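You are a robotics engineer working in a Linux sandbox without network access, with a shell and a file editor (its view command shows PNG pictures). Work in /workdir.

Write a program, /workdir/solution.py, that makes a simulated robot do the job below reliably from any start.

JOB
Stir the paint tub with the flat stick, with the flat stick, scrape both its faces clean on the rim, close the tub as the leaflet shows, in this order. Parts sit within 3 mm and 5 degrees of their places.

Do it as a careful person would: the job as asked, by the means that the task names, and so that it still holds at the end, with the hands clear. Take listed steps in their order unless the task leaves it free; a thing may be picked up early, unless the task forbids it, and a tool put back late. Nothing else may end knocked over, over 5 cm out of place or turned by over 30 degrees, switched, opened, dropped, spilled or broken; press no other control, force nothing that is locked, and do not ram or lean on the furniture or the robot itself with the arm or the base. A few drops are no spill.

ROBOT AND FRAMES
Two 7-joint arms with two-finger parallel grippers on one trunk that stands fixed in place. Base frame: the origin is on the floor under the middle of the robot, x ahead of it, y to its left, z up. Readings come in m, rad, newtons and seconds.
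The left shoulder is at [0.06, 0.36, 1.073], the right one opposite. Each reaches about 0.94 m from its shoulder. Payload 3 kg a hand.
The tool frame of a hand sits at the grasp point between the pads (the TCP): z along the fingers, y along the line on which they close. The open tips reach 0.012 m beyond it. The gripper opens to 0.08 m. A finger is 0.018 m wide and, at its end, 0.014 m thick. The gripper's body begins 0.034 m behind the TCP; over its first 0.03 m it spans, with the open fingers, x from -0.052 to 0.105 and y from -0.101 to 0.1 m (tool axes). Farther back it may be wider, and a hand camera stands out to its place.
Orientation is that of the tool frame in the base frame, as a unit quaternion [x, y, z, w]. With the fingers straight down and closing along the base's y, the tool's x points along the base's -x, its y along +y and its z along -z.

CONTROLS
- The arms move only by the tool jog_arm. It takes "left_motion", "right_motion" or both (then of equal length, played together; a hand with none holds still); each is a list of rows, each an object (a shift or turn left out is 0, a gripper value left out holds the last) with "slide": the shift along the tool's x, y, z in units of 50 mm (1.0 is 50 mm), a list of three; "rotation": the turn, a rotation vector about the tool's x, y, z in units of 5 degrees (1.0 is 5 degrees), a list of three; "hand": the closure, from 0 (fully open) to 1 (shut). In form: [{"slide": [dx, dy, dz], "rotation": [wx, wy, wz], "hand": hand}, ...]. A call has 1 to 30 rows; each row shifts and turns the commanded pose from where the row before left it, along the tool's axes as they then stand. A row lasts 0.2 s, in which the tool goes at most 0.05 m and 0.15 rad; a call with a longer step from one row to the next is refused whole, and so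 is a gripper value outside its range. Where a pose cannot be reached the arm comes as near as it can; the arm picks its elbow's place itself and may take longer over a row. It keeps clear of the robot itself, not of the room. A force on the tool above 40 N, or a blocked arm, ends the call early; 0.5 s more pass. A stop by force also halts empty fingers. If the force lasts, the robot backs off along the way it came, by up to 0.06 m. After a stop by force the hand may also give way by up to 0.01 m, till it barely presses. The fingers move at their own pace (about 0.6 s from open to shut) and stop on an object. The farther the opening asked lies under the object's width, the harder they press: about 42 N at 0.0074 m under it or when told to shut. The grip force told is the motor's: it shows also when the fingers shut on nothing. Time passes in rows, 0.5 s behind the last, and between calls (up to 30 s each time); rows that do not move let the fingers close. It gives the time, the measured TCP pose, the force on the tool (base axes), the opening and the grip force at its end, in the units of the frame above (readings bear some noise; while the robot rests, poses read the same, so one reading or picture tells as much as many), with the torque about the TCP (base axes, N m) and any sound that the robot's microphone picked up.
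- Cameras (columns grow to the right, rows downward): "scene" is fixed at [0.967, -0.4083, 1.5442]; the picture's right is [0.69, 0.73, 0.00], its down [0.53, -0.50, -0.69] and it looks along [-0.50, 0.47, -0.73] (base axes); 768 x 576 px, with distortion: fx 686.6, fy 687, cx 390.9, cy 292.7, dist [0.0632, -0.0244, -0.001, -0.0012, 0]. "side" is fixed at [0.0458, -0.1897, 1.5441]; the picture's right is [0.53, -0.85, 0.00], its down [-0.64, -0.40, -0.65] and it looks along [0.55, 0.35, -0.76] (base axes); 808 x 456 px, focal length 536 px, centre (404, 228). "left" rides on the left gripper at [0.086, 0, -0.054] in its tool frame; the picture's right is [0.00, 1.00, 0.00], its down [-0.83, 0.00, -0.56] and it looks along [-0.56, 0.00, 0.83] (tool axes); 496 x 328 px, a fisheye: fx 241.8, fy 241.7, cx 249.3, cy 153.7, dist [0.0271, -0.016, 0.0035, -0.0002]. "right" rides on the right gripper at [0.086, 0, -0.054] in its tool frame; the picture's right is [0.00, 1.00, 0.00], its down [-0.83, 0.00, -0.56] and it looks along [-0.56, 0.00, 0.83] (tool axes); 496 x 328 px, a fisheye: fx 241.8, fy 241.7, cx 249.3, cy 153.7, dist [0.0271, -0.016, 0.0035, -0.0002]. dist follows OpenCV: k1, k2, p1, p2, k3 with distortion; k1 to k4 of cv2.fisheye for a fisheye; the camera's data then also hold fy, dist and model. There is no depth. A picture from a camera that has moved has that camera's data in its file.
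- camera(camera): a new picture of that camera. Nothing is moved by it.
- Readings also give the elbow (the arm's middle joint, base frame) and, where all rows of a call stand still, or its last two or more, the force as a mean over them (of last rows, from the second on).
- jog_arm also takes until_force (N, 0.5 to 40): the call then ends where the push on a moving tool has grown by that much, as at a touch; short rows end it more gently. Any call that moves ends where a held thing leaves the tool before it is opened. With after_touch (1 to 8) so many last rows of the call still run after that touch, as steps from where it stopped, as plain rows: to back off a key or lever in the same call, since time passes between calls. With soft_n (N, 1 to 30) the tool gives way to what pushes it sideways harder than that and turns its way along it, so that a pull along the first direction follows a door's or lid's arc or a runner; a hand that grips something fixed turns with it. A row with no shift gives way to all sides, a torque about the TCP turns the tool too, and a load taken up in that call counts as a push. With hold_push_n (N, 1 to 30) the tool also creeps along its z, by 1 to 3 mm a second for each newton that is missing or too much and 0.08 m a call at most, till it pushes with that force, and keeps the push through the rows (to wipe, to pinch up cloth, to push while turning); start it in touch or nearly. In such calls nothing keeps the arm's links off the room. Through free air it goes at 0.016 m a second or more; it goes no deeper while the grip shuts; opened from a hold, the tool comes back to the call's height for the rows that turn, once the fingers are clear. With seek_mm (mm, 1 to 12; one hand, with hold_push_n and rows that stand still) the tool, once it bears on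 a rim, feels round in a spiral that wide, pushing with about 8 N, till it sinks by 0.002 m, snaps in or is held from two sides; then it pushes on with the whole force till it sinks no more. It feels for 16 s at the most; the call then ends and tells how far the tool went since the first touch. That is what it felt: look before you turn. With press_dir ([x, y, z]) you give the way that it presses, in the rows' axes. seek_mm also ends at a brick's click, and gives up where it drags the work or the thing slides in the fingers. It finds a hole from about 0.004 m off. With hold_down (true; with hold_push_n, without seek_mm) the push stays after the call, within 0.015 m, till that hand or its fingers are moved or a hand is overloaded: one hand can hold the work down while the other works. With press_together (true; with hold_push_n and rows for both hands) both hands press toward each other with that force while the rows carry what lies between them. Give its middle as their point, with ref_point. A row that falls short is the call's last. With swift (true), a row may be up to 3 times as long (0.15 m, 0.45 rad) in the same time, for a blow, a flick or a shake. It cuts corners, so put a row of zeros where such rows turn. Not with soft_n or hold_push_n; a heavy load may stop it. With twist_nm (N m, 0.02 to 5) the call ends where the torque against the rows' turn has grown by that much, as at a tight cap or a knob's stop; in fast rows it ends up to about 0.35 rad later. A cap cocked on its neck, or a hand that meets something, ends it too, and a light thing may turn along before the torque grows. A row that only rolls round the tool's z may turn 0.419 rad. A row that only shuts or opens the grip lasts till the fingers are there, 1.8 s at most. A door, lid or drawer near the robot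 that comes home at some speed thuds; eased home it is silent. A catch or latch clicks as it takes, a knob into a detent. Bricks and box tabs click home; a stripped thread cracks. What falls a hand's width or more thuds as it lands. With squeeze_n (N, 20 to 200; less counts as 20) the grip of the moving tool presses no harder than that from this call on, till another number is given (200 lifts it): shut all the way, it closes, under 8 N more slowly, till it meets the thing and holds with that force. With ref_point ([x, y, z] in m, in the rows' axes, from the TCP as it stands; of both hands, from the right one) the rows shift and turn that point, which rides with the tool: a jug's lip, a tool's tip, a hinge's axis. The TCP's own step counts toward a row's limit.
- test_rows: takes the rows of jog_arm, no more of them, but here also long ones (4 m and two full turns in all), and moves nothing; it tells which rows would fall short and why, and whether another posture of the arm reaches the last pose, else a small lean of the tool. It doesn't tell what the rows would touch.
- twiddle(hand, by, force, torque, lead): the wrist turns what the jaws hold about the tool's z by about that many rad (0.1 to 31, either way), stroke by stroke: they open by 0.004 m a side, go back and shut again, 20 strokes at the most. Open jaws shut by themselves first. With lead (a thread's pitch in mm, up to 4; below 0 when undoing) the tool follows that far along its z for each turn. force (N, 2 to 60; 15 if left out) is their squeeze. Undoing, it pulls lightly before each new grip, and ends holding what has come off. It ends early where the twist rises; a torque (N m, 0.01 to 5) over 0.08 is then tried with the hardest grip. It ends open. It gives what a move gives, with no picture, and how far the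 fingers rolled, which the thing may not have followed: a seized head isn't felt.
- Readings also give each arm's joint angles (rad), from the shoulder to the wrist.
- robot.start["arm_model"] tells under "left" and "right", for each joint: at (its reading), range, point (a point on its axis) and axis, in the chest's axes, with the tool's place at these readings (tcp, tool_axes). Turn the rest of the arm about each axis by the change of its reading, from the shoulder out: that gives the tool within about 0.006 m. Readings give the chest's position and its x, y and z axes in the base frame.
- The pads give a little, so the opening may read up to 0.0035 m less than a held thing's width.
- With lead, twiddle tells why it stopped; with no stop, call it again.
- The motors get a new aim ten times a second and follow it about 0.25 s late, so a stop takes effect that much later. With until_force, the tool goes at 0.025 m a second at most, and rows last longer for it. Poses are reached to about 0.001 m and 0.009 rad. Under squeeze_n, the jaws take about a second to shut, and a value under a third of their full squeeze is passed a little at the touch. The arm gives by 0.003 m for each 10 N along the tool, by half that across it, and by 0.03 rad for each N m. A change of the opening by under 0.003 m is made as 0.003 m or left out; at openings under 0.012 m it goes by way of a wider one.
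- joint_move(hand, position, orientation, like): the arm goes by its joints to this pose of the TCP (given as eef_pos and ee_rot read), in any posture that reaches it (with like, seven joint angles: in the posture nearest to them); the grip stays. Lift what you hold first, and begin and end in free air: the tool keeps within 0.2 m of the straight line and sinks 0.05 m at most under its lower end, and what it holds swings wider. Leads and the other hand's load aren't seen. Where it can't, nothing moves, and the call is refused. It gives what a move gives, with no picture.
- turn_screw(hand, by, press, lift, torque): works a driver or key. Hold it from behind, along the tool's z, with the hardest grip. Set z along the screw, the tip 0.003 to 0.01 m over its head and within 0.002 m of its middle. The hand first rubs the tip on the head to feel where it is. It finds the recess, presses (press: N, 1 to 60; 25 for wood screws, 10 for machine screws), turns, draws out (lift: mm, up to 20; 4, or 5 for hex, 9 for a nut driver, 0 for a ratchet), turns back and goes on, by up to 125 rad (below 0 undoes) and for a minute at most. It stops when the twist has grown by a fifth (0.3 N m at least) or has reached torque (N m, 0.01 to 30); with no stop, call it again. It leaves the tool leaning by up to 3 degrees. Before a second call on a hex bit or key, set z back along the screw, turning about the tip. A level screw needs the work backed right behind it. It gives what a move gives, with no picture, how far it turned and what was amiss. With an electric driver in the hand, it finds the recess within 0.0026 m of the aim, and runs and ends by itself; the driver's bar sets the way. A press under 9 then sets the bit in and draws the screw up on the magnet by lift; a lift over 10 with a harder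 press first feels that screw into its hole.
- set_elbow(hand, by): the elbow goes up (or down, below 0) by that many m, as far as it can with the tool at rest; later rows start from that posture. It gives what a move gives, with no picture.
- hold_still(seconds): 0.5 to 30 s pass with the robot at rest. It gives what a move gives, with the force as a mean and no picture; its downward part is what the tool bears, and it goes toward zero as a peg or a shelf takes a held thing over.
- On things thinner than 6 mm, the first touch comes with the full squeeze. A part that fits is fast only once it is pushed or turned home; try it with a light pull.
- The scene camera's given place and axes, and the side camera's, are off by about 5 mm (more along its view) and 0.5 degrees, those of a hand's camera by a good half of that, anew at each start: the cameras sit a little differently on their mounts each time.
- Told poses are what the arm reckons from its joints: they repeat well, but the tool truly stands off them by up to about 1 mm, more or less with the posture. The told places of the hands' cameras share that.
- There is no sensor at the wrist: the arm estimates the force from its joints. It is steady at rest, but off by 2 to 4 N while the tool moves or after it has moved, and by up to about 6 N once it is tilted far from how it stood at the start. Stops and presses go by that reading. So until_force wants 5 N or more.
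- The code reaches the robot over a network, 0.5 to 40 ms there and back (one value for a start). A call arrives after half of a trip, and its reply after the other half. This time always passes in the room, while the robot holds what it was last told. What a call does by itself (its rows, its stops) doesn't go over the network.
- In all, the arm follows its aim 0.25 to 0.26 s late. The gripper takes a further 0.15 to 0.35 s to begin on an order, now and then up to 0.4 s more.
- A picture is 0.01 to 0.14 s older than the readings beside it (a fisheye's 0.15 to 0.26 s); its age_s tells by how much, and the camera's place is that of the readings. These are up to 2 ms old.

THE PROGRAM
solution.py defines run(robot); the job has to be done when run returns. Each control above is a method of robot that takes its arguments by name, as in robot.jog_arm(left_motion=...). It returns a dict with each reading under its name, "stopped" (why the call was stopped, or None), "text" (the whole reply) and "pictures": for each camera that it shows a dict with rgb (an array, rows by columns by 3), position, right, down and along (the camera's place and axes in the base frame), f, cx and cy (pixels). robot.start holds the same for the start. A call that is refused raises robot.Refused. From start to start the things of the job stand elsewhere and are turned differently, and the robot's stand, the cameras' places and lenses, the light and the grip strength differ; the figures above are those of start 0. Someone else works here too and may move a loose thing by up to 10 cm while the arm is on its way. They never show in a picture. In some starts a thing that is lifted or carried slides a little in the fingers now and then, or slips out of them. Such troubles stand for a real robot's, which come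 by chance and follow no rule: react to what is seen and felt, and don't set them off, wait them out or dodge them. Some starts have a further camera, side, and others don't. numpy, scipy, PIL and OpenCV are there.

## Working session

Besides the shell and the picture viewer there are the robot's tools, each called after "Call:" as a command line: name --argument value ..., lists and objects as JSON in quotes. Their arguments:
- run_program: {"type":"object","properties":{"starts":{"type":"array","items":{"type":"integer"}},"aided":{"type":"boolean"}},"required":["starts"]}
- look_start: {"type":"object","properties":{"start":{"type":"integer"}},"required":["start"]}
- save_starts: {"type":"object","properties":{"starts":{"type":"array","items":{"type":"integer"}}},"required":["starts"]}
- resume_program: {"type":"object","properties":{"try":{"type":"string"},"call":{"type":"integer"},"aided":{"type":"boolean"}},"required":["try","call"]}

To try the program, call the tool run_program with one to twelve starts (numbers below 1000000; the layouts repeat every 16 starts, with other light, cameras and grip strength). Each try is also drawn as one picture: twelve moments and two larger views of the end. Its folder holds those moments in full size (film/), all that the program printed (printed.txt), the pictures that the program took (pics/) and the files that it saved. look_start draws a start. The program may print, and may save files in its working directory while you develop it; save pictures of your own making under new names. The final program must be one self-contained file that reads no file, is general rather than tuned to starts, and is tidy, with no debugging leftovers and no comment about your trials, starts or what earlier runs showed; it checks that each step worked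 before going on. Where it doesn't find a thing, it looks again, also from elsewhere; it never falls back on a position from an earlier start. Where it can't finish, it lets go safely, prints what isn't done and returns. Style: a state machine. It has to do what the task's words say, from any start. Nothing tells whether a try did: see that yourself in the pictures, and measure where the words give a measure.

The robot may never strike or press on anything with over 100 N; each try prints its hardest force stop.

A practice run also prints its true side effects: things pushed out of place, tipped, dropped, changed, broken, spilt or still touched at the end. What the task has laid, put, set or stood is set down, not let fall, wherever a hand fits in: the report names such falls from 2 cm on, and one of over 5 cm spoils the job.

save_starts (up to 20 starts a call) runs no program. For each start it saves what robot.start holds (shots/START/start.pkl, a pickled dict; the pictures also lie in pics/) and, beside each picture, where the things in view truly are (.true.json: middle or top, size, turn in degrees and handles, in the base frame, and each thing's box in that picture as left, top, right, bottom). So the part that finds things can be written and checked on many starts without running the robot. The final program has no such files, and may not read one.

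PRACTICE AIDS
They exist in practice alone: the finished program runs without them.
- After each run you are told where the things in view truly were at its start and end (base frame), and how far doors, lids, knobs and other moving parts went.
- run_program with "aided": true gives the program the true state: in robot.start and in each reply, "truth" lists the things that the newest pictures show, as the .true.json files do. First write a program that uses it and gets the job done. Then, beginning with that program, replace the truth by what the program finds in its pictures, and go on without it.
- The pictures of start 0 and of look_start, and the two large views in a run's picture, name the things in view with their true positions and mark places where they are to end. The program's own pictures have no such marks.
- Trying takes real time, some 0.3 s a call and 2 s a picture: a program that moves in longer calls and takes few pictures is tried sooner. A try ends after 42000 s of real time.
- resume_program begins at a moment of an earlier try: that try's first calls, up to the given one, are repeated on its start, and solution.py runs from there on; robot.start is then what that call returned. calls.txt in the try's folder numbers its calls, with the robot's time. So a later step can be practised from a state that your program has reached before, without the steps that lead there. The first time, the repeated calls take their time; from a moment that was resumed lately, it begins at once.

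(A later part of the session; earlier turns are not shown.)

```bash
cd /workdir && cat src/60_fit.py src/62_find.py
```

```text
# ---------------------------------------------------------------- matching outlines to pictures

# How far a pose may be off: the spread of shifts (m) along the axes and of turns (rad) about them.
# The turns go round the pivot, a point in the thing's own frame.
Give = namedtuple("Give", "axes pivot spread")


def size_of(name):
    kind = kind_of(name)
    return max(SLABS[kind][1].max() / 2 if kind in SLABS else 0, PROFILES[kind][:, 1].max() if kind in PROFILES else 0)


def edge_peaks(view, points, tangents, reach):
    """The edges near points of an outline: their offsets across it (px) and their clearness, from 0 to 1."""
    across, along = view.pixel_steps(points, tangents)
    steps = np.arange(-reach - 1, reach + 1.1, 0.5)
    probes = points[:, None] + steps[:, None] * across[:, None]
    colours = sum(view.sample(view.rgb, probes + side * along[:, None]) for side in (-1, 0, 1)) / 3
    change = np.linalg.norm(colours[:, 2:] - colours[:, :-2], axis=-1)
    before, here, after = change[:, :-2], change[:, 1:-1], change[:, 2:]
    offsets = steps[2:-2] + 0.25 * (before - after) / np.minimum(before - 2 * here + after, -1e-6)
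    noise = 6 + 0.03 * colours[:, 2:-2].sum(-1)
    peak = (here >= before) & (here > after)
    return np.where(peak, offsets, 99), peak * here ** 2 / (here ** 2 + noise ** 2), across


def lever(points, across, axes, pivot):
    """How far (px) points move across their outline for each shift along the axes and turn about them."""
    gradient = across / (across ** 2).sum(-1, keepdims=True)
    return np.hstack([gradient @ axes, np.cross(points - pivot, gradient) @ axes])


def moved(T, give, change):
    R = rot(change[..., 3:] @ give.axes.T) @ T[..., :3, :3]
    return pose(T[..., :3, 3] + (T[..., :3, :3] - R) @ give.pivot + change[..., :3] @ give.axes.T, R)


def refine(world, views, poses, gives, cameras=(), reaches=(4, 3, 2), pads=False):
    """Moves things (poses and gives by name), and the listed hands' cameras, till outlines lie on the edges seen."""
    poses, names = dict(poses), list(poses)
    spread = np.concatenate([gives[name].spread for name in names] + [[0.003] * 3 + [0.006] * 3] * len(cameras))
    total = np.zeros(len(spread))
    for reach in reaches:
        rows = []
        for view in views:
            lines = {None: view.pad_lines()} if pads and view.hand in cameras else {}
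            for name, T in poses.items():
                spacing = max(2.5 * norm(T[:3, 3] - view.eye) / view.focal[0], size_of(name) / 16)
                points, tangents, seen = (a[0] for a in outline(name, T[None], view.eye, spacing))
                seen &= world.in_sight(view, points, name)
                if seen.any():
                    lines[name] = points[seen], tangents[seen]
            for name, (points, tangents) in lines.items():
                offsets, clearness, across = edge_peaks(view, points, tangents, reach)
                J = np.zeros((len(points), len(names) + len(cameras), 6))
                if name:
                    give = gives[name]
                    J[:, names.index(name)] = lever(points, across, give.axes, apply(poses[name], give.pivot[None]))
                if view.hand in cameras:
                    J[:, len(names) + cameras.index(view.hand)] = -lever(points, across, view.pose[:3, :3], view.eye)
                rows.append((J.reshape(len(points), -1) * spread, offsets, clearness))
        if not rows:
            break
        J, offsets, clearness = (np.vstack(parts) for parts in zip(*rows))
        change, each = np.zeros(len(spread)), np.arange(len(J))
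        for width in reach * np.array([0.7, 0.7, 0.5, 0.5, 0.35, 0.35]):
            merit = clearness ** 2 * np.exp(-0.5 * ((offsets - (J @ change)[:, None]) / width) ** 2)
            best = merit.argmax(1)
            weighted = J.T * merit[each, best]
            change = np.linalg.solve(weighted @ J + np.eye(len(spread)), weighted @ offsets[each, best] - total)
        total += change
        changes = (change * spread).reshape(-1, 6)
        for name, step in zip(names, changes):
            poses[name] = moved(poses[name], gives[name], step)
        for hand, step in zip(cameras, changes[len(names):]):
            hand.camera_error = hand.camera_error @ pose(step[:3], rot(step[3:]))
    return poses


def match(world, views, name, poses, blur=0.0):
    """For each pose of a thing: how well (up to 1) the views show edges along its outline, give or take blur (m)."""
    merit, shown = np.zeros(len(poses)), np.zeros(len(poses))
    for view in views:
        pixels = max(blur * view.focal[0] / norm(middle_of(name, poses).mean(0) - view.eye), 1)
        points, tangents, own = outline(name, poses, view.eye, size_of(name) / (3 if len(poses) > 20 else 8))
        seen = own & world.in_sight(view, points, name)
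        if seen.any():
            image = cv2.GaussianBlur(view.tone, (0, 0), 0.7 * pixels)
            across, along = (((view.sample(image, points[seen] + 1.2 * pixels * step)
                               - view.sample(image, points[seen] - 1.2 * pixels * step)) ** 2).sum(-1)
                             for step in view.pixel_steps(points[seen], tangents[seen]))
            value = np.zeros(seen.shape)
            value[seen] = (across - along) / (across + along + 0.012)
            merit += value.sum(1) / own.sum(1)
            shown += seen.sum(1) / own.sum(1)
    return merit / (shown + 0.1 * len(views))


def fit(world, views, name, guesses, give, blurs=(0.003, 0.002), leaders=3):
    """The pose near one of the guesses that suits the views best, and how well it does."""
    random, poses = np.random.default_rng(0), np.array(guesses)
    for blur in blurs:
        scores = np.concatenate([match(world, views, name, some, blur) for some in np.array_split(poses, 1 + len(poses) // 600)])
        poses = poses[np.argsort(-scores)[:leaders]]
        tries = moved(poses[:, None], give, random.normal(0, blur / blurs[0], (len(poses), 160 // len(poses), 6)) * give.spread)
        tries[:, 0] = poses
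        scores = match(world, views, name, tries.reshape(-1, 4, 4), blur).reshape(tries.shape[:2])
        poses = tries[np.arange(len(poses)), scores.argmax(1)]
    poses = np.array([refine(world, views, {name: T}, {name: give})[name] for T in poses])
    scores = match(world, views, name, poses)
    return poses[scores.argmax()], scores.max()


# ---------------------------------------------------------------- searching the table

CELL = 0.003
TABLE_TOP = np.stack(np.meshgrid(np.arange(0.2, 0.99, CELL), np.arange(-0.28, 0.36, CELL), TABLE, indexing="ij"), -1)[:, :, 0]
RING_COLOURS = {"purple ring": (-0.19, 0.43, 0.4), "green ring": (-0.36, -0.44, -0.21), "yellow ring": (0.2, 0.22, -0.68)}

# How a thing stands out: the height at which to look, the radii between which it lies and those between which
# its surroundings lie (mm), and the step in colour from them to it.
MARKS = {
    "tub": (41, (0, 40), (75, 90), (-0.13, 0.8, 0.67)),
    "stick": (175, (0, 6), (22, 32), (0.07, 0.2, -0.31)),
    "lid": (9, (25, 48), (60, 70), (0.5, 0.03, -0.05)),
    **{name: (9, (18, 24), (31, 38), step) for name, step in RING_COLOURS.items()},
    "spout": (22, (0, 12), (36, 45), (-0.92, 0.04, 0.0)),
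    "cap": (9, (0, 5), (18, 26), (0.2, 0.92, -0.08)),
    "sieve": (28, (0, 6), (10, 15), (-0.5, 0.02, 0.0)),
}


def band_means(colours, seen, radii, sectors):
    """For each sector of the band between two radii round each cell: the mean colour, or nan if too little is seen."""
    n = math.ceil(radii[1] / CELL)
    x, y = np.mgrid[-n:n + 1, -n:n + 1] * CELL
    band = (np.hypot(x, y) >= radii[0]) & (np.hypot(x, y) <= radii[1])
    means = []
    for k in range(sectors):
        kernel = (band & (np.arctan2(x, y) * sectors // (2 * math.pi) % sectors == k)).astype(np.float32)
        count = cv2.filter2D(seen, -1, kernel)[..., None]
        means.append(cv2.filter2D(colours * seen[..., None], -1, kernel) / np.where(count > 0.4 * kernel.sum(), count, np.nan))
    return np.array(means)


def likely_spots(world, views, name):
    """Points at which most views show the thing's colour against its surroundings on every side."""
    height, own, around, step = MARKS[name]
    points, likeness = TABLE_TOP + mm(height) * Z, []
    for view in views:
        seen, colours = world.in_sight(view, points, name).astype(np.float32), view.sample(view.colour, points)
        contrast = band_means(colours, seen, mm(own), 1) - band_means(colours, seen, mm(around), 4)
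        along = contrast @ step / np.dot(step, step)
        aside = np.linalg.norm(contrast - along[..., None] * step, axis=-1) / norm(step)
        likeness.append(np.sort(np.clip(along - 0.7 * aside, 0, 1), 0)[:2].mean(0))
    mean = ndimage.gaussian_filter(np.nansum(likeness, 0) / (np.isfinite(likeness).sum(0) + 1), 0.7)
    mean[world.gap_to_things(np.pad(TABLE_TOP, ((0, 0), (0, 0), (0, 1)))[:, :, None], skip=(name,)) < 0.002] = 0
    peaks = (mean == ndimage.maximum_filter(mean, 9)) & (mean > max(0.6 * mean.max(), 0.15))
    return points[peaks][np.argsort(-mean[peaks])[:5]]


def grid_round(point, reach, step):
    offsets = np.arange(-reach, reach + step / 2, step)
    return point + np.array([[x, y, 0] for x in offsets for y in offsets])


def guesses_for(world, name, spot):
    """Groups of poses in which a thing may stand or lie, with its colour showing at the spot."""
    turns = np.arange(0, 360, 15) * DEG
    if name == "leaflet":
        yield [pose([x, y, TABLE], rot(Z * yaw * DEG)) for x in np.arange(0.36, 0.8, 0.02)
               for y in np.arange(0.14, 0.44, 0.012) for yaw in range(-24, 25, 4)]
    elif name in VESSELS and name in world.things:
        yield [pose(point, rot(Z * yaw * DEG)) for point in grid_round(world.things[name][:3, 3], 0.12, 0.008)
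               for yaw in ((-30, 0, 30) if name == "tub" else (0,))]
    elif name == "glass" and "stick" in world.things:
        yield pose(grid_round(np.r_[apply(world.things["stick"], 0.04 * Z[None])[0, :2], TABLE], 0.016, 0.004))
    elif name == "glass":
        return
    elif name == "tub":
        yield [pose([*spot[:2], TABLE + TUB_FLOOR], rot(Z * yaw * DEG)) for yaw in range(-45, 45, 5)]
    elif name == "stick":
        axes = [Z + math.tan(lean * DEG) * heading(yaw) for yaw in turns for lean in (13, 19)]
        yield [frame(spot - (spot[2] - TABLE - GLASS_FLOOR) * axis, axis, axis - Z) for axis in axes]
    else:
        for tilt, height in RESTS[kind_of(name)]:
            for yaw in turns if math.sin(tilt) > 0.1 else [0]:
                P = pose(height * Z, rot(Z * yaw) @ rot(Y * tilt))
                yield [shifted(P, np.r_[(point - middle_of(name, P))[:2], TABLE]) for point in grid_round(spot, 0.006, 0.003)]


def resting(name, shift=0.003, turn=0.15):
    """How far the pose of a thing that rests on the table or in the glass may be off."""
    if name == "leaflet":
        return Give(np.eye(3), 0 * Z, np.array([2 * shift, 2 * shift, 0, 0, 0, turn / 8]))
    if name == "stick":
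        return Give(np.eye(3), 0.15 * Z, np.array([shift, shift, shift / 4, turn / 5, turn / 5, turn]))
    return Give(np.eye(3), bulk_of(name), np.array([shift, shift, 0, 0, 0, turn / 4 if name == "tub" else turn]))


def search(world, views, name, spots=None):
    """The pose in which the views show a thing best (at one of the spots, if given), and how well."""
    marked = name in MARKS and name not in world.stack or name == "tub" and name not in world.things
    if spots is None:
        spots = likely_spots(world, views, name) if marked else [None]
    groups = [np.array(group) for spot in spots for group in guesses_for(world, name, spot)]
    if not groups:
        return None, 0.0
    if not marked:
        return fit(world, views, name, groups[0], resting(name), (0.007, 0.004, 0.003), 8)
    if kind_of(name) not in RESTS:
        return fit(world, views, name, np.concatenate(groups), resting(name), leaders=8)
    groups = np.array(groups)
    scores = np.concatenate([match(world, views, name, some.reshape(-1, 4, 4), 0.002)
                             for some in np.array_split(groups, len(spots))])
    best = groups[np.arange(len(groups)), scores.reshape(len(groups), -1).argmax(1)]
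    return fit(world, views, name, best, resting(name, 0.002), (0.002,), 8)


def ring_in_leaflet(world, views):
    """The name of the ring whose colour the leaflet's drawings show."""
    plane, corners, _ = SLABS["leaflet"]
    sheet = np.array([[x, y, 0] for x in np.linspace(*corners[:2, 0], 140) for y in np.linspace(*corners[1:3, 1], 100)])
    points, tints = apply(world.things["leaflet"] @ plane, sheet), [np.zeros((1, 2))]
    for view in views:
        tint = view.sample(view.colour, points)[world.in_sight(view, points, "leaflet", 0.006), 1:]
        if len(tint) > 500:
            tints.append(tint - np.median(tint, 0))
    tints = np.vstack(tints)
    return max(RING_COLOURS, key=lambda name: (
        (unit(tints) @ unit(RING_COLOURS[name][1:]) > 0.96) & (np.linalg.norm(tints, axis=1) > 0.35)).sum())


def hollowness(world, view, P):
    """How much darker than its rim the middle of the cap's foot looks, if the cap lies near P."""
    P = refine(world, [view], {"cap": P}, {"cap": resting("cap", 0.001, 0.03)})["cap"]
    circle = heading(np.arange(0, 360, 15) * DEG)
    rim, middle = (view.sample(view.colour, apply(P, np.vstack([r * circle for r in radii])))[:, 0]
                   for radii in ([0.0068], [0.0015, 0.003, 0.004]))
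    return float(np.median(rim) - np.percentile(middle, 20))


def open_end_first(world, views, P):
    """Of the two poses of the cap that look like P in outline, the one whose foot is the hollow end."""
    ends = [P, P @ pose(2 * bulk_of("cap"), rot(X * math.pi))]
    votes = [sum(hollowness(world, view, end) - 0.22 for view in views
                 if unit(view.eye - end[:3, 3]) @ end[:3, 2] < -0.35) for end in ends]
    return ends[np.argmax(votes)]


def pale_share(world, view):
    """The share of the paint's surface that pale spots cover. Glare, being a long band, does not count."""
    middle = world.things["tub"][:3, 3] + PAINT_LEVEL * Z
    points = grid_round(middle, 0.045, 0.001).reshape(91, 91, 3)
    pale = -view.sample(view.colour, points)[..., 1]
    lines = [np.ones((31, 1)), np.ones((1, 31)), np.eye(23), np.eye(23)[::-1]]
    spots = pale - np.max([ndimage.grey_opening(pale, footprint=line) for line in lines], 0) > 0.35
    seen = (np.linalg.norm(points - middle, axis=-1) < 0.034) & world.in_sight(view, points, "tub", 0.003)
    return spots[seen].sum() / (seen.sum() + 100)


def wet_share(view, S):
    """The share of the stick's lower part, on the face that the view shows, that is much bluer than its bare wood."""
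    def blueness(low, high):
        points = apply(S, np.array([[x, 0, z] for x in np.linspace(-0.006, 0.006, 5) for z in np.arange(low, high, 0.002)]))
        return view.sample(view.colour, points)[:, 2]

    return float(np.mean(blueness(0.008, 0.078) > np.median(blueness(0.12, 0.15)) + 0.46))
```

```bash
cd /workdir && cat src/65_sight.py src/70_plan.py
```

```text
# ---------------------------------------------------------------- looking

AROUND = np.arange(0, 360, 15) * DEG
FOUND = 0.35  # The least match of a thing that is really there.
LEAST_SLIDE = 0.005  # The least slide of the held stick that a picture tells for certain.
TALL = ("tub", "leaflet", "stick", "glass")
SMALL = ("lid", *RING_COLOURS, "spout", "cap", "sieve")

# Where the cameras stand to see the whole table, and where they aim: (x, x) for both hands and (y, y) for each.
STATION_X = ((0.38, 0.43), (0.56, 0.58), (0.74, 0.77))
STATION_Y = {"left": (0.13, 0.1), "right": (-0.12, -0.02)}
STATION_HEIGHT = 1.18
ELSEWHERE = ((-0.07, -0.08), (0.06, 0.08))


def floating(axes, pivot, shifts, turns):
    return Give(axes, pivot * Z, np.r_[mm(shifts), np.multiply(turns, DEG)])


class Sight:
    """Takes pictures with the hands' cameras and keeps the world up to date."""

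    def __init__(self, world, hands):
        self.world, self.hands = world, hands
        self.missed = {}

    @property
    def lookers(self):
        """The hands that may roam over the table: both or, while one holds something, only that one."""
        return sorted([hand for hand in self.hands if not hand.other.load], key=lambda hand: hand.parked)

    # -- taking pictures

    @staticmethod
    def observe(hand, target, eyes, bias=0.0, rolls=(150, 180, 210)):
        """A list with a picture of the target from the easiest of the eyes; empty if none can be reached."""
        cameras = np.array([[frame(eye, target - eye, -Z + 0.01 * X) @ spin(Z * roll * DEG) for roll in rolls]
                            for eye in eyes])
        bias = np.broadcast_to(bias(cameras) if callable(bias) else np.reshape(bias, (-1, 1)), cameras.shape[:2])
        return [hand.look()] if hand.go(cameras.reshape(-1, 4, 4) @ inv(hand.mount), bias.ravel()) else []

    def overview(self, hand, shift=(0, 0)):
        y, aim_y = np.add(STATION_Y[hand.side], shift[1])
        return [view for x, aim_x in np.add(STATION_X, shift[0])
                for view in self.observe(hand, np.array([aim_x, aim_y, TABLE]), [np.array([x, y, STATION_HEIGHT])],
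                                         lambda cameras: cameras[..., 1, 0] ** 2, range(0, 360, 30))]

    def circle(self, hand, target, out, up, count, bias=0.0):
        """Pictures of the target from several sides."""
        views = []
        for _ in range(count):
            sides = [np.arccos(np.clip(heading(AROUND) @ unit((view.eye - target) * (X + Y)), -1, 1)) for view in views]
            crowding = sum(4 * np.exp(-(side / 1.2) ** 2) for side in sides)
            views += self.observe(hand, target, target + out * heading(AROUND) + up * Z, bias + crowding)
        return views

    def close_views(self, target, out, up, bias=0.0):
        """Two pictures of the target by the nearer hand or, failing that, the other."""
        for hand in sorted(self.hands, key=lambda hand: norm(hand.arm.shoulder - target + 0.03 * Y)):
            views = self.circle(hand, target, out, up, 2, bias)
            if len(views) == 2:
                return views
        raise Trouble("no camera can come near enough")

    # -- things on the table

    def settle_on(self, views, name, T, give, reaches=(5, 3, 2)):
        """The pose near T that suits the views, and how well."""
        T = refine(self.world, views, {name: T}, {name: give}, reaches=reaches)[name]
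        return T, match(self.world, views, name, T[None])[0]

    def locate(self, names, views):
        """Searches the views for things, and looks again from elsewhere for those that they do not show."""
        for shift in (*ELSEWHERE, None):
            lost = []
            for name in names:
                T, score = search(self.world, views, name)
                if score >= FOUND:
                    self.world.put(name, T)
                else:
                    lost.append(name)
            names = lost
            if not lost or shift is None:
                return lost
            views += [view for hand in self.lookers for view in self.overview(hand, shift)]

    def adjust(self, views, names, shift, reaches, pads=False):
        """Fits these things and the way the cameras sit on their mounts together, at last by the fingers' pads too."""
        poses = {name: self.world.things[name] for name in names}
        self.world.things.update(refine(self.world, views, poses, {name: resting(name, shift) for name in names},
                                        self.hands, reaches, pads))

    def survey(self):
        """Finds everything for the first time. Gives the name of the ring that the leaflet asks for."""
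        self.world.things.clear()
        views = [view for hand in self.hands for view in self.overview(hand)]
        if self.locate(["tub"], views):
            raise Trouble("the tub is nowhere to be seen")
        self.adjust(views, ["tub"], 0.01, (7, 5, 3))
        if self.locate(TALL[1:], views):
            raise Trouble("the leaflet, the stick or its glass is nowhere to be seen")
        self.world.level = TABLE
        for hand in self.hands[::-1]:
            views += self.circle(hand, self.world.things["tub"][:3, 3] + 0.03 * Z, 0.16, 0.23, 3)
        self.adjust(views, ["tub"], 0.01, (8, 6, 4, 3, 2))
        self.adjust(views, ["tub"], 0.003, (7, 5, 3, 2), pads=True)
        for name in TALL[1:]:
            self.world.things[name] = fit(self.world, views, name, [self.world.things[name]], resting(name, 0.004))[0]
        self.locate(SMALL, views)
        self.adjust(views, list(self.world.things), 0.003, (3, 2, 2), pads=True)
        self.world.footholds = [T[:2, 3] for T in self.world.things.values()]
        return ring_in_leaflet(self.world, views)

    def still_there(self, views, name):
        """Whether the views show a thing where it was. A vessel that has been nudged is followed."""
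        if name not in self.world.things:
            return False
        T = self.world.things[name]
        if name in VESSELS:
            nudged, score = fit(self.world, views, name, [T], resting(name))
            if score >= FOUND and apart(T, nudged)[0] > 0.003:
                self.world.put(name, nudged)
            return score >= FOUND
        return match(self.world, views, name, T[None], 0.002)[0] >= FOUND

    def review(self, names=TALL + SMALL):
        """Checks that things are still where they were, and searches for those that are not. Gives the lost ones."""
        world, views = self.world, []
        doubtful = [name for name in names if name not in world.stack[1:]]
        for hand in self.lookers:
            views += self.overview(hand)
            doubtful = [name for name in doubtful if not self.still_there(views, name)]
            if not doubtful:
                return []
        last_seen = {name: world.things.pop(name) for name in doubtful if name in world.things and name not in VESSELS}
        lost = self.locate(doubtful, views)
        world.things.update({name: T for name, T in last_seen.items() if name in lost})
        self.missed = {name: T for name, T in self.missed.items() if name not in lost}
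        return lost

    def inspect_stick(self):
        """Takes a close look at the stick where it stands."""
        S = self.world.things["stick"]
        views = self.close_views(apply(S, 0.12 * Z[None])[0], 0.17, 0.15, 12 * (np.abs(heading(AROUND) @ S[:3, 1]) - 0.7) ** 2)
        S, score = fit(self.world, views, "stick", [S], resting("stick"))
        if score < FOUND:
            raise Trouble("the stick is not where it was")
        self.world.things["stick"] = S

    def inspect_part(self, name):
        """Takes a close look at a part where it lies: on the table or, badly fitted, on the tub."""
        world = self.world
        if name not in world.things:
            raise Trouble(f"the {name} is nowhere to be seen")
        P = world.things[name]
        views = self.close_views(middle_of(name, P), 0.1, 0.12, 4 * (name == "cap") * (heading(AROUND) @ P[:3, 1]) ** 2)
        if P[2, 3] > TABLE + TUB_HEIGHT / 2:
            P, score = fit(world, views, name, [P], floating(np.eye(3), 0, (3, 3, 3), (6, 6, 0)))
        else:
            P, score = search(world, views, name, [middle_of(name, P)])
        if score < FOUND:
            del world.things[name]
            raise Trouble(f"the {name} is not where it was")
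        world.things[name] = open_end_first(world, views, P) if name == "cap" else P

    def miss(self, name):
        """Reports that a picture lacks a thing, unless a search has confirmed its place since the last such report."""
        before, self.missed[name] = self.missed.get(name), self.world.things[name]
        if before is None or norm(middle_of(name, before) - middle_of(name, self.missed[name])) > 0.005:
            raise Missing(f"the {name} is not seen where it was")

    def find_again(self, hand, name, shift=0.001, turn=0.04):
        """Looks once more at a thing that the hand is about to touch."""
        P, score = self.settle_on([hand.look()], name, self.world.things[name], resting(name, shift, turn))
        if score < 0.7 * FOUND:
            self.miss(name)
        else:
            self.world.put(name, P)

    # -- the stick at work

    def watch_stick(self, hand, faces=(1, -1)):
        """A list with a picture of one of these faces of the held stick, taken by the other hand if it can."""
        target = apply(hand.held, 0.07 * Z[None])[0]
        facing = np.max([face * heading(AROUND) @ hand.held[:3, 1] for face in faces], 0)
        eyes = target + 0.27 * heading(AROUND[facing > 0.4]) + 0.11 * Z
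        with self.world.supposing("stick", hand.held):
            views = self.observe(hand.other, target, eyes, 3 * (1 - facing[facing > 0.4]))
            hand.other.park()
        if not views:
            return []
        tool, along = hand.pose, hand.in_hand[:3, 2]
        guesses = [tool @ spin(Y * turn * DEG) @ shifted(hand.in_hand, -slide * along)
                   for turn in range(-12, 13, 2) for slide in np.arange(-0.003, 0.031, 0.003)]
        S, score = fit(self.world, views, "stick", guesses, floating(tool[:3, :3], 0.18, (1.5, 0, 1.5), (0, 1, 0)))
        if score < FOUND:
            return []
        slide = (inv(S) @ tool - inv(hand.in_hand))[2, 3]
        hand.in_hand = inv(tool) @ S @ pose(Z * (slide if slide < LEAST_SLIDE else 0))
        return views

    # -- the parts at work

    def check_part(self, hand):
        """Checks that the part sits in the hand as before, or finds how far it has slid down. Gives the picture."""
        if not hand.holds():
            raise Trouble(f"the {hand.load} has left the {hand.side} hand")
        name, view, tool = hand.load, hand.look(), hand.pose
        plumb = frame(tool[:3, 3], tool[:3, 1] * tool[2, 1] - Z, tool[:3, 1])[:3, :3]
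        score = self.settle_on([view], name, hand.held, floating(plumb, 0, (0.3, 0.3, 0.3), (0, 0, 0)), (2,))[1]
        guesses = [shifted(hand.held, slide * plumb[:, 2]) for slide in np.arange(0, 0.018, 0.001)]
        slid, better = fit(self.world, [view], name, guesses, floating(plumb, 0, (0.1, 0.3, 1), (0, 0, 0)), (0.001,))
        if better > max(score / 0.6, 0.45):
            hand.in_hand = inv(tool) @ slid
        return view

    def find_seat(self, hand, support):
        """Finds the support in one picture with the part that is to go onto it. Tells whether it was seen."""
        view, T = self.check_part(hand), self.world.things[support]
        found, score = self.settle_on([view], support, T, resting(support, 0.001, 0.02))
        if score < 0.7 * FOUND:
            return False
        ray = unit(T[:3, 3] + PROFILES[support][-1, 0] * Z - view.eye)
        if ray[2] > -0.5 and score < 1.6 * FOUND:  # So flat and poor a view tells little about distance.
            level = unit(ray * (X + Y))
            found = shifted(found, level * (level @ (T - found)[:3, 3]))
        self.world.put(support, found)
        return True

    def sits(self, hand, name, seat):
        """Whether a part that has been let go sits at its seat. A doubt is settled from two more sides."""
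        views = [hand.look()]
        for _ in range(2):
            P, score = self.settle_on(views, name, seat, floating(np.eye(3), 0, (1.5, 1.5, 1), (2, 2, 0)), (7, 5, 3, 2))
            if score >= 0.85 * FOUND and norm((P - seat)[:3, 3]) < 0.006 and angle(P[:3, 2], Z) < 10 * DEG:
                return True
            if len(views) == 1:
                views += self.close_views(middle_of(name, seat), 0.12, 0.12)
        return False
# ---------------------------------------------------------------- choosing grasps and ways

# grip: height over the part's foot of the grasp for fitting it; waist: that of the grasp for shifting it on the table;
# width: across the grasp; support: what it goes onto; seat: height of its foot over the tub's floor once fitted;
# entry: how far over the seat it can first touch; skew: how far the jaws may stand askew to fetch it, lying,
# out of a tight spot. In the order of the leaflet.
Part = namedtuple("Part", "grip waist width support seat entry clicks skew")
PARTS = {
    "lid": Part(0.027, 0.027, 0.035, "tub", 0.072, 0.009, True, 0.0),
    "ring": Part(0.0132, 0.0132, 0.048, "lid", 0.0825, 0.031, False, 0.0),
    "sieve": Part(0.034, 0.019, 0.03, "lid", 0.091, 0.023, False, 20 * DEG),
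    "spout": Part(0.016, 0.014, 0.041, "lid", 0.101, 0.013, True, 31 * DEG),
    "cap": Part(0.018, 0.0105, 0.017, "spout", 0.137, 0.016, True, 90 * DEG),
}
JAW_ROOM = 0.014
BACK = pose([0, 0, -0.05])
LIFT = 0.07 * Z
STICK_GRIP, STICK_LAST_GRIP, STICK_OPENING = 0.172, 0.196, 0.036
STIR_RADIUS, STIR_CLEARANCE = 0.026, 0.01
SCRAPE_LEAN, SCRAPE_RADIUS, LONG_STROKE, SHORT_STROKE = 42 * DEG, 0.049, 0.09, 0.052
SWINGS = np.arange(-240, 241, 20) * DEG

Take = namedtuple("Take", "cost hand grasp opening posture")


def part_of(name):
    return PARTS[kind_of(name)]


def square_grasp(name, lean):
    """The tool, in the part's frame, when it holds the part by its sides at this lean from its axis."""
    return frame(part_of(name).grip * Z, -Z, Y) @ spin(np.multiply.outer(lean, Y))


def rate_grasps(hand, name, places, G, opening, bias):
    """A Take for each pair of a place of the part and a tool pose, which is raised till the fingers clear the table."""
    opening = np.broadcast_to(opening, len(G))
    rise = np.maximum(0.002 - hand.world.gap_to_table(place_balls(G, finger_balls(opening))), 0)
    up = Z - G[:, :3, 1] * G[:, 2:3, 1]
    G = shifted(G, up * (rise / np.maximum(up[:, 2], 0.1))[:, None])
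    local = inv(places) @ G
    palm = place_balls(local, HAND_BALLS)
    fits = (distance_to(name, pose(), palm[..., :3]) - palm[..., 3]).min(1) > 0.004
    sound = np.flatnonzero(fits & (rise < 0.009 + 0.005 * np.abs(G[:, 2, 0])) & (G[:, 2, 2] < -0.5) & (np.abs(G[:, 2, 1]) < 0.45))
    bias = bias + 4 * np.abs(G[:, 2, 1])
    cost, q = np.full(len(G), np.inf), np.zeros((len(G), 7))
    if len(sound):
        ways = np.stack([G @ BACK, G, shifted(G, LIFT)], 1)[sound]
        touching = hand.world.stack if places[..., 2, 3].min() > TABLE + TUB_HEIGHT / 2 else ()
        cost[sound], q[sound] = hand.rate(ways, opening[sound], touching, bias=bias[sound])
    return [Take(c, hand, *rest) for c, *rest in zip(cost, local, opening, q)]


def cheapest(takes):
    return min((take for take in takes if take and np.isfinite(take.cost)), key=lambda take: take.cost, default=None)


def turned(P, step):
    """The pose P turned all round the vertical through its origin."""
    return np.array([pose(P[:3, 3], rot(Z * a * DEG) @ P[:3, :3]) for a in range(0, 360, step)])


def seat_of(world, name):
    part = part_of(name)
    return pose([*world.things[part.support][:2, 3], world.things["tub"][2, 3] + part.seat])


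def plan_placing(hand, name, places, in_hand, touching=()):
    """For each place: the cost and the posture for bringing the held part there and leaving it."""
    T = places @ inv(in_hand)
    ways = np.stack([shifted(T, LIFT), shifted(T, 0.002 * Z), T @ BACK], 1)
    return hand.rate(ways, part_of(name).width + JAW_ROOM, touching)


def plan_fitting(hand, name, in_hand):
    """Cost, pose of the part and posture for bringing the held part to its seat."""
    places = turned(seat_of(hand.world, name), 15)
    cost, q = plan_placing(hand, name, places, in_hand, hand.world.stack)
    best = cost.argmin()
    return cost[best], places[best], q[best]


def plan_direct(hands, name, places):
    """For each place of the part: the best grasp from which it can be fitted, or None."""
    tilt = angle(places[0][:3, 2], Z)
    leans = [a for a in np.arange(-90, 91, 10) * DEG if abs(abs(a) - tilt) < 61 * DEG]
    options = [[] for _ in places]
    for hand in hands:
        after = {a: plan_fitting(hand, name, inv(square_grasp(name, a)))[0] + 0.8 * a ** 2 for a in leans}
        grid = [(i, a, turn) for i in range(len(places)) for a in leans if np.isfinite(after[a])
                for turn in np.arange(0, 360, 15) * DEG]
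        if grid:
            index, lean, turn = map(np.array, zip(*grid))
            G = places[index] @ spin(np.outer(turn, Z)) @ square_grasp(name, lean)
            bias = np.array([after[a] for a in lean])
            for i, take in zip(index, rate_grasps(hand, name, places[index], G, part_of(name).width + JAW_ROOM, bias)):
                options[i].append(take)
    return [cheapest(found) for found in options]


def loose_takes(hands, name, P):
    """Grasps, square or askew, that are good enough to carry the part to another place on the table."""
    part = part_of(name)
    yaw, roll, lean, along = (a.ravel() for a in np.meshgrid(
        np.arange(0, 360, 10) * DEG, np.arange(-24, 25, 8) * DEG, np.arange(-50, 51, 10) * DEG, [-0.004, 0, 0.004]))
    R = (rot(np.outer(yaw + yaw_of(P), Z)) @ frame(0 * Z, -Z, Y)[:3, :3]
         @ rot(np.outer(roll, X)) @ rot(np.outer(lean, Y)))
    skew = np.arcsin(np.minimum(np.abs(R[:, :, 1] @ P[:3, 2]), 1))
    keep = skew <= part.skew + 1e-3
    G = pose(P[:3, 3] + np.outer(part.waist + along, P[:3, 2]), R)[keep]
    opening = part.width + JAW_ROOM + 0.006 * np.sin(skew[keep]) + 0.004 * np.sin(2 * skew[keep])
    bias = 1.5 * np.sin(2 * skew[keep]) + 0.4 * lean[keep] ** 2 + 40 * np.abs(along[keep])
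    takes = [take for hand in hands for take in rate_grasps(hand, name, P, G, opening, bias)]
    return sorted((take for take in takes if np.isfinite(take.cost)), key=lambda take: take.cost)


def free_spots(world):
    """Roomy places on the table; whatever lies between two things that stood on it is on it too."""
    spots = np.unique(np.round([a + s * (b - a) for a, b in itertools.combinations(world.footholds, 2)
                                for s in np.linspace(0, 1, 7)], 2), axis=0)
    room = np.minimum(world.gap_to_things(np.array([[[x, y, TABLE + 0.03, 0.0]] for x, y in spots])), 0.1)
    chosen = []
    for k in np.argsort(0.25 * np.maximum(spots[:, 0] - 0.6, 0) - room):
        if room[k] > 0.04 and len(chosen) < 6 and all(norm(spots[k] - spot) > 0.07 for spot in chosen):
            chosen.append(spots[k])
    return chosen


def handy_places(world, hands, name, P):
    """Places on the table from which the part, now lying as at P, can be taken and fitted; with their costs."""
    tilt, height = RESTS[kind_of(name)][0] if P[2, 2] < 0.9 else (0.0, 0.0)
    places = [Q for x, y in free_spots(world) for Q in turned(pose([x, y, TABLE + height], rot(Y * tilt)), 30)]
    takes = plan_direct(hands, name, np.array(places)) if places else []
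    return sorted([(take.cost, Q) for take, Q in zip(takes, places) if take], key=lambda item: item[0])[:30]


def plan_laying(hand, name, in_hand, handy):
    """Cost, pose of the part and posture for laying the held part down at one of the handy places."""
    if not handy:
        return np.inf, None, None
    after, places = map(np.array, zip(*handy))
    cost, q = plan_placing(hand, name, places, in_hand)
    best = (cost + after).argmin()
    return cost[best] + after[best], places[best], q[best]


def plan_take(world, hands, name, P):
    """The best grasp of a part, and handy places for it if it has to be laid down and taken anew."""
    direct = plan_direct(hands, name, P[None])[0]
    if direct and direct.cost < 3:
        return direct, None
    handy, staged = handy_places(world, hands, name, P), None
    for take in loose_takes(hands, name, P)[:60]:
        if staged is None or take.cost + 2 < staged.cost:
            laying = plan_laying(take.hand, name, inv(take.grasp), handy)[0]
            staged = cheapest([staged, take._replace(cost=take.cost + laying + 1.5)])
    best = cheapest([direct, staged])
    if best is None:
        raise Trouble(f"no hand can take the {name} where it lies")
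    return best, (handy if best is staged else None)


def upright(point, yaw):
    return pose(point, rot(Z * yaw))


def out_of_vessel(world, S):
    """Poses of the stick from where it leans at S up the middle of its vessel and clear of the rim."""
    vessel = min(VESSELS, key=lambda name: norm((world.things[name] - S)[:2, 3]))
    floor = world.things[vessel][:3, 3]
    raised = upright([*floor[:2], S[2, 3] + 0.02], yaw_of(S))
    return [S, shifted(between(S, raised, 0.15), 0.002 * Z), raised, upright([*floor[:2], TABLE + 0.118], yaw_of(S))]


def over_tub(world, yaw, height=0.112):
    return upright(world.things["tub"][:3, 3] + height * Z, yaw)


def swing(A, B, yaws):
    """Upright poses from A to B while the stick turns from the first yaw to the second."""
    return [upright(A[:3, 3] + s * (B[:3, 3] - A[:3, 3]), yaws[0] + s * (yaws[1] - yaws[0]))
            for s in np.linspace(0, 1, 6)[1:]]


def stir_circle(world, yaw, count):
    middle = over_tub(world, yaw, STIR_CLEARANCE)
    return [shifted(middle, STIR_RADIUS * heading(2 * math.pi * k / count)) for k in range(count)]


def stroke(world, yaw, face, length):
    """Poses of the stick for one scrape: into the tub, near the rim, against it, drawn up past its tip, and away."""
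    R = rot(Z * yaw) @ rot(-X * face * SCRAPE_LEAN)
    outward = face * heading(yaw + math.pi / 2)
    rim = world.things["tub"][:3, 3] + TUB_HEIGHT * Z

    def on_rim(radius, above_tip):
        return pose(rim + radius * outward - above_tip * R[:, 2], R)

    return [on_rim(0.012, 0.01), on_rim(SCRAPE_RADIUS - 0.011, length), on_rim(SCRAPE_RADIUS, length),
            on_rim(SCRAPE_RADIUS, -0.006), shifted(on_rim(0.02, -0.006), 0.015 * Z)]


def stick_work(world, face):
    """The chief poses, for each yaw of the stick, of stirring (face 0) or of scraping a face (1, -1)."""
    return lambda yaw: [over_tub(world, yaw),
                        *(stroke(world, yaw, face, LONG_STROKE)[1:4] if face else stir_circle(world, yaw, 4))]


def plan_swing(hand, in_hand, lead, posture, work, turns=SWINGS):
    """The cost of the easiest of these turns of the stick between the poses in lead and the work, and its yaw then."""
    start = yaw_of(lead[-1])
    ways = np.array([[*lead, *swing(lead[-1], work(yaw)[0], (start, yaw)), *work(yaw)[1:]] for yaw in start + turns])
    cost = hand.rate(ways @ inv(in_hand), 0.002, start=posture)[0] + 0.1 * np.abs(turns)
    return cost.min(), start + turns[cost.argmin()]


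def plan_stick(world, hands, S):
    """The best grasp of the stick's top by its faces, with all the work that follows in mind."""
    lead, best = out_of_vessel(world, S), None
    for lean in np.array([0, 15, 30, 45, 60]) * DEG:
        local = np.array([frame(STICK_GRIP * Z, -Z, side * Y) @ spin(Y * way) for side in (1, -1)
                          for way in {lean, -lean}])
        ways = np.array([[S @ g @ BACK, *(np.array(lead) @ g)] for g in local])
        for hand in hands:
            for cost, q, g in zip(*hand.rate(ways, STICK_OPENING), local):
                for face in (1, -1, 0):
                    if np.isfinite(cost):
                        cost += plan_swing(hand, inv(g), lead, q, stick_work(world, face))[0] / 2
                best = cheapest([best, Take(cost + 0.8 * lean ** 2, hand, g, STICK_OPENING, q)])
        if best and best.cost < 0.6 + 0.8 * (lean + 15 * DEG) ** 2:
            break
    if best is None:
        raise Trouble("no hand can work the stick from where it stands")
    return best
```

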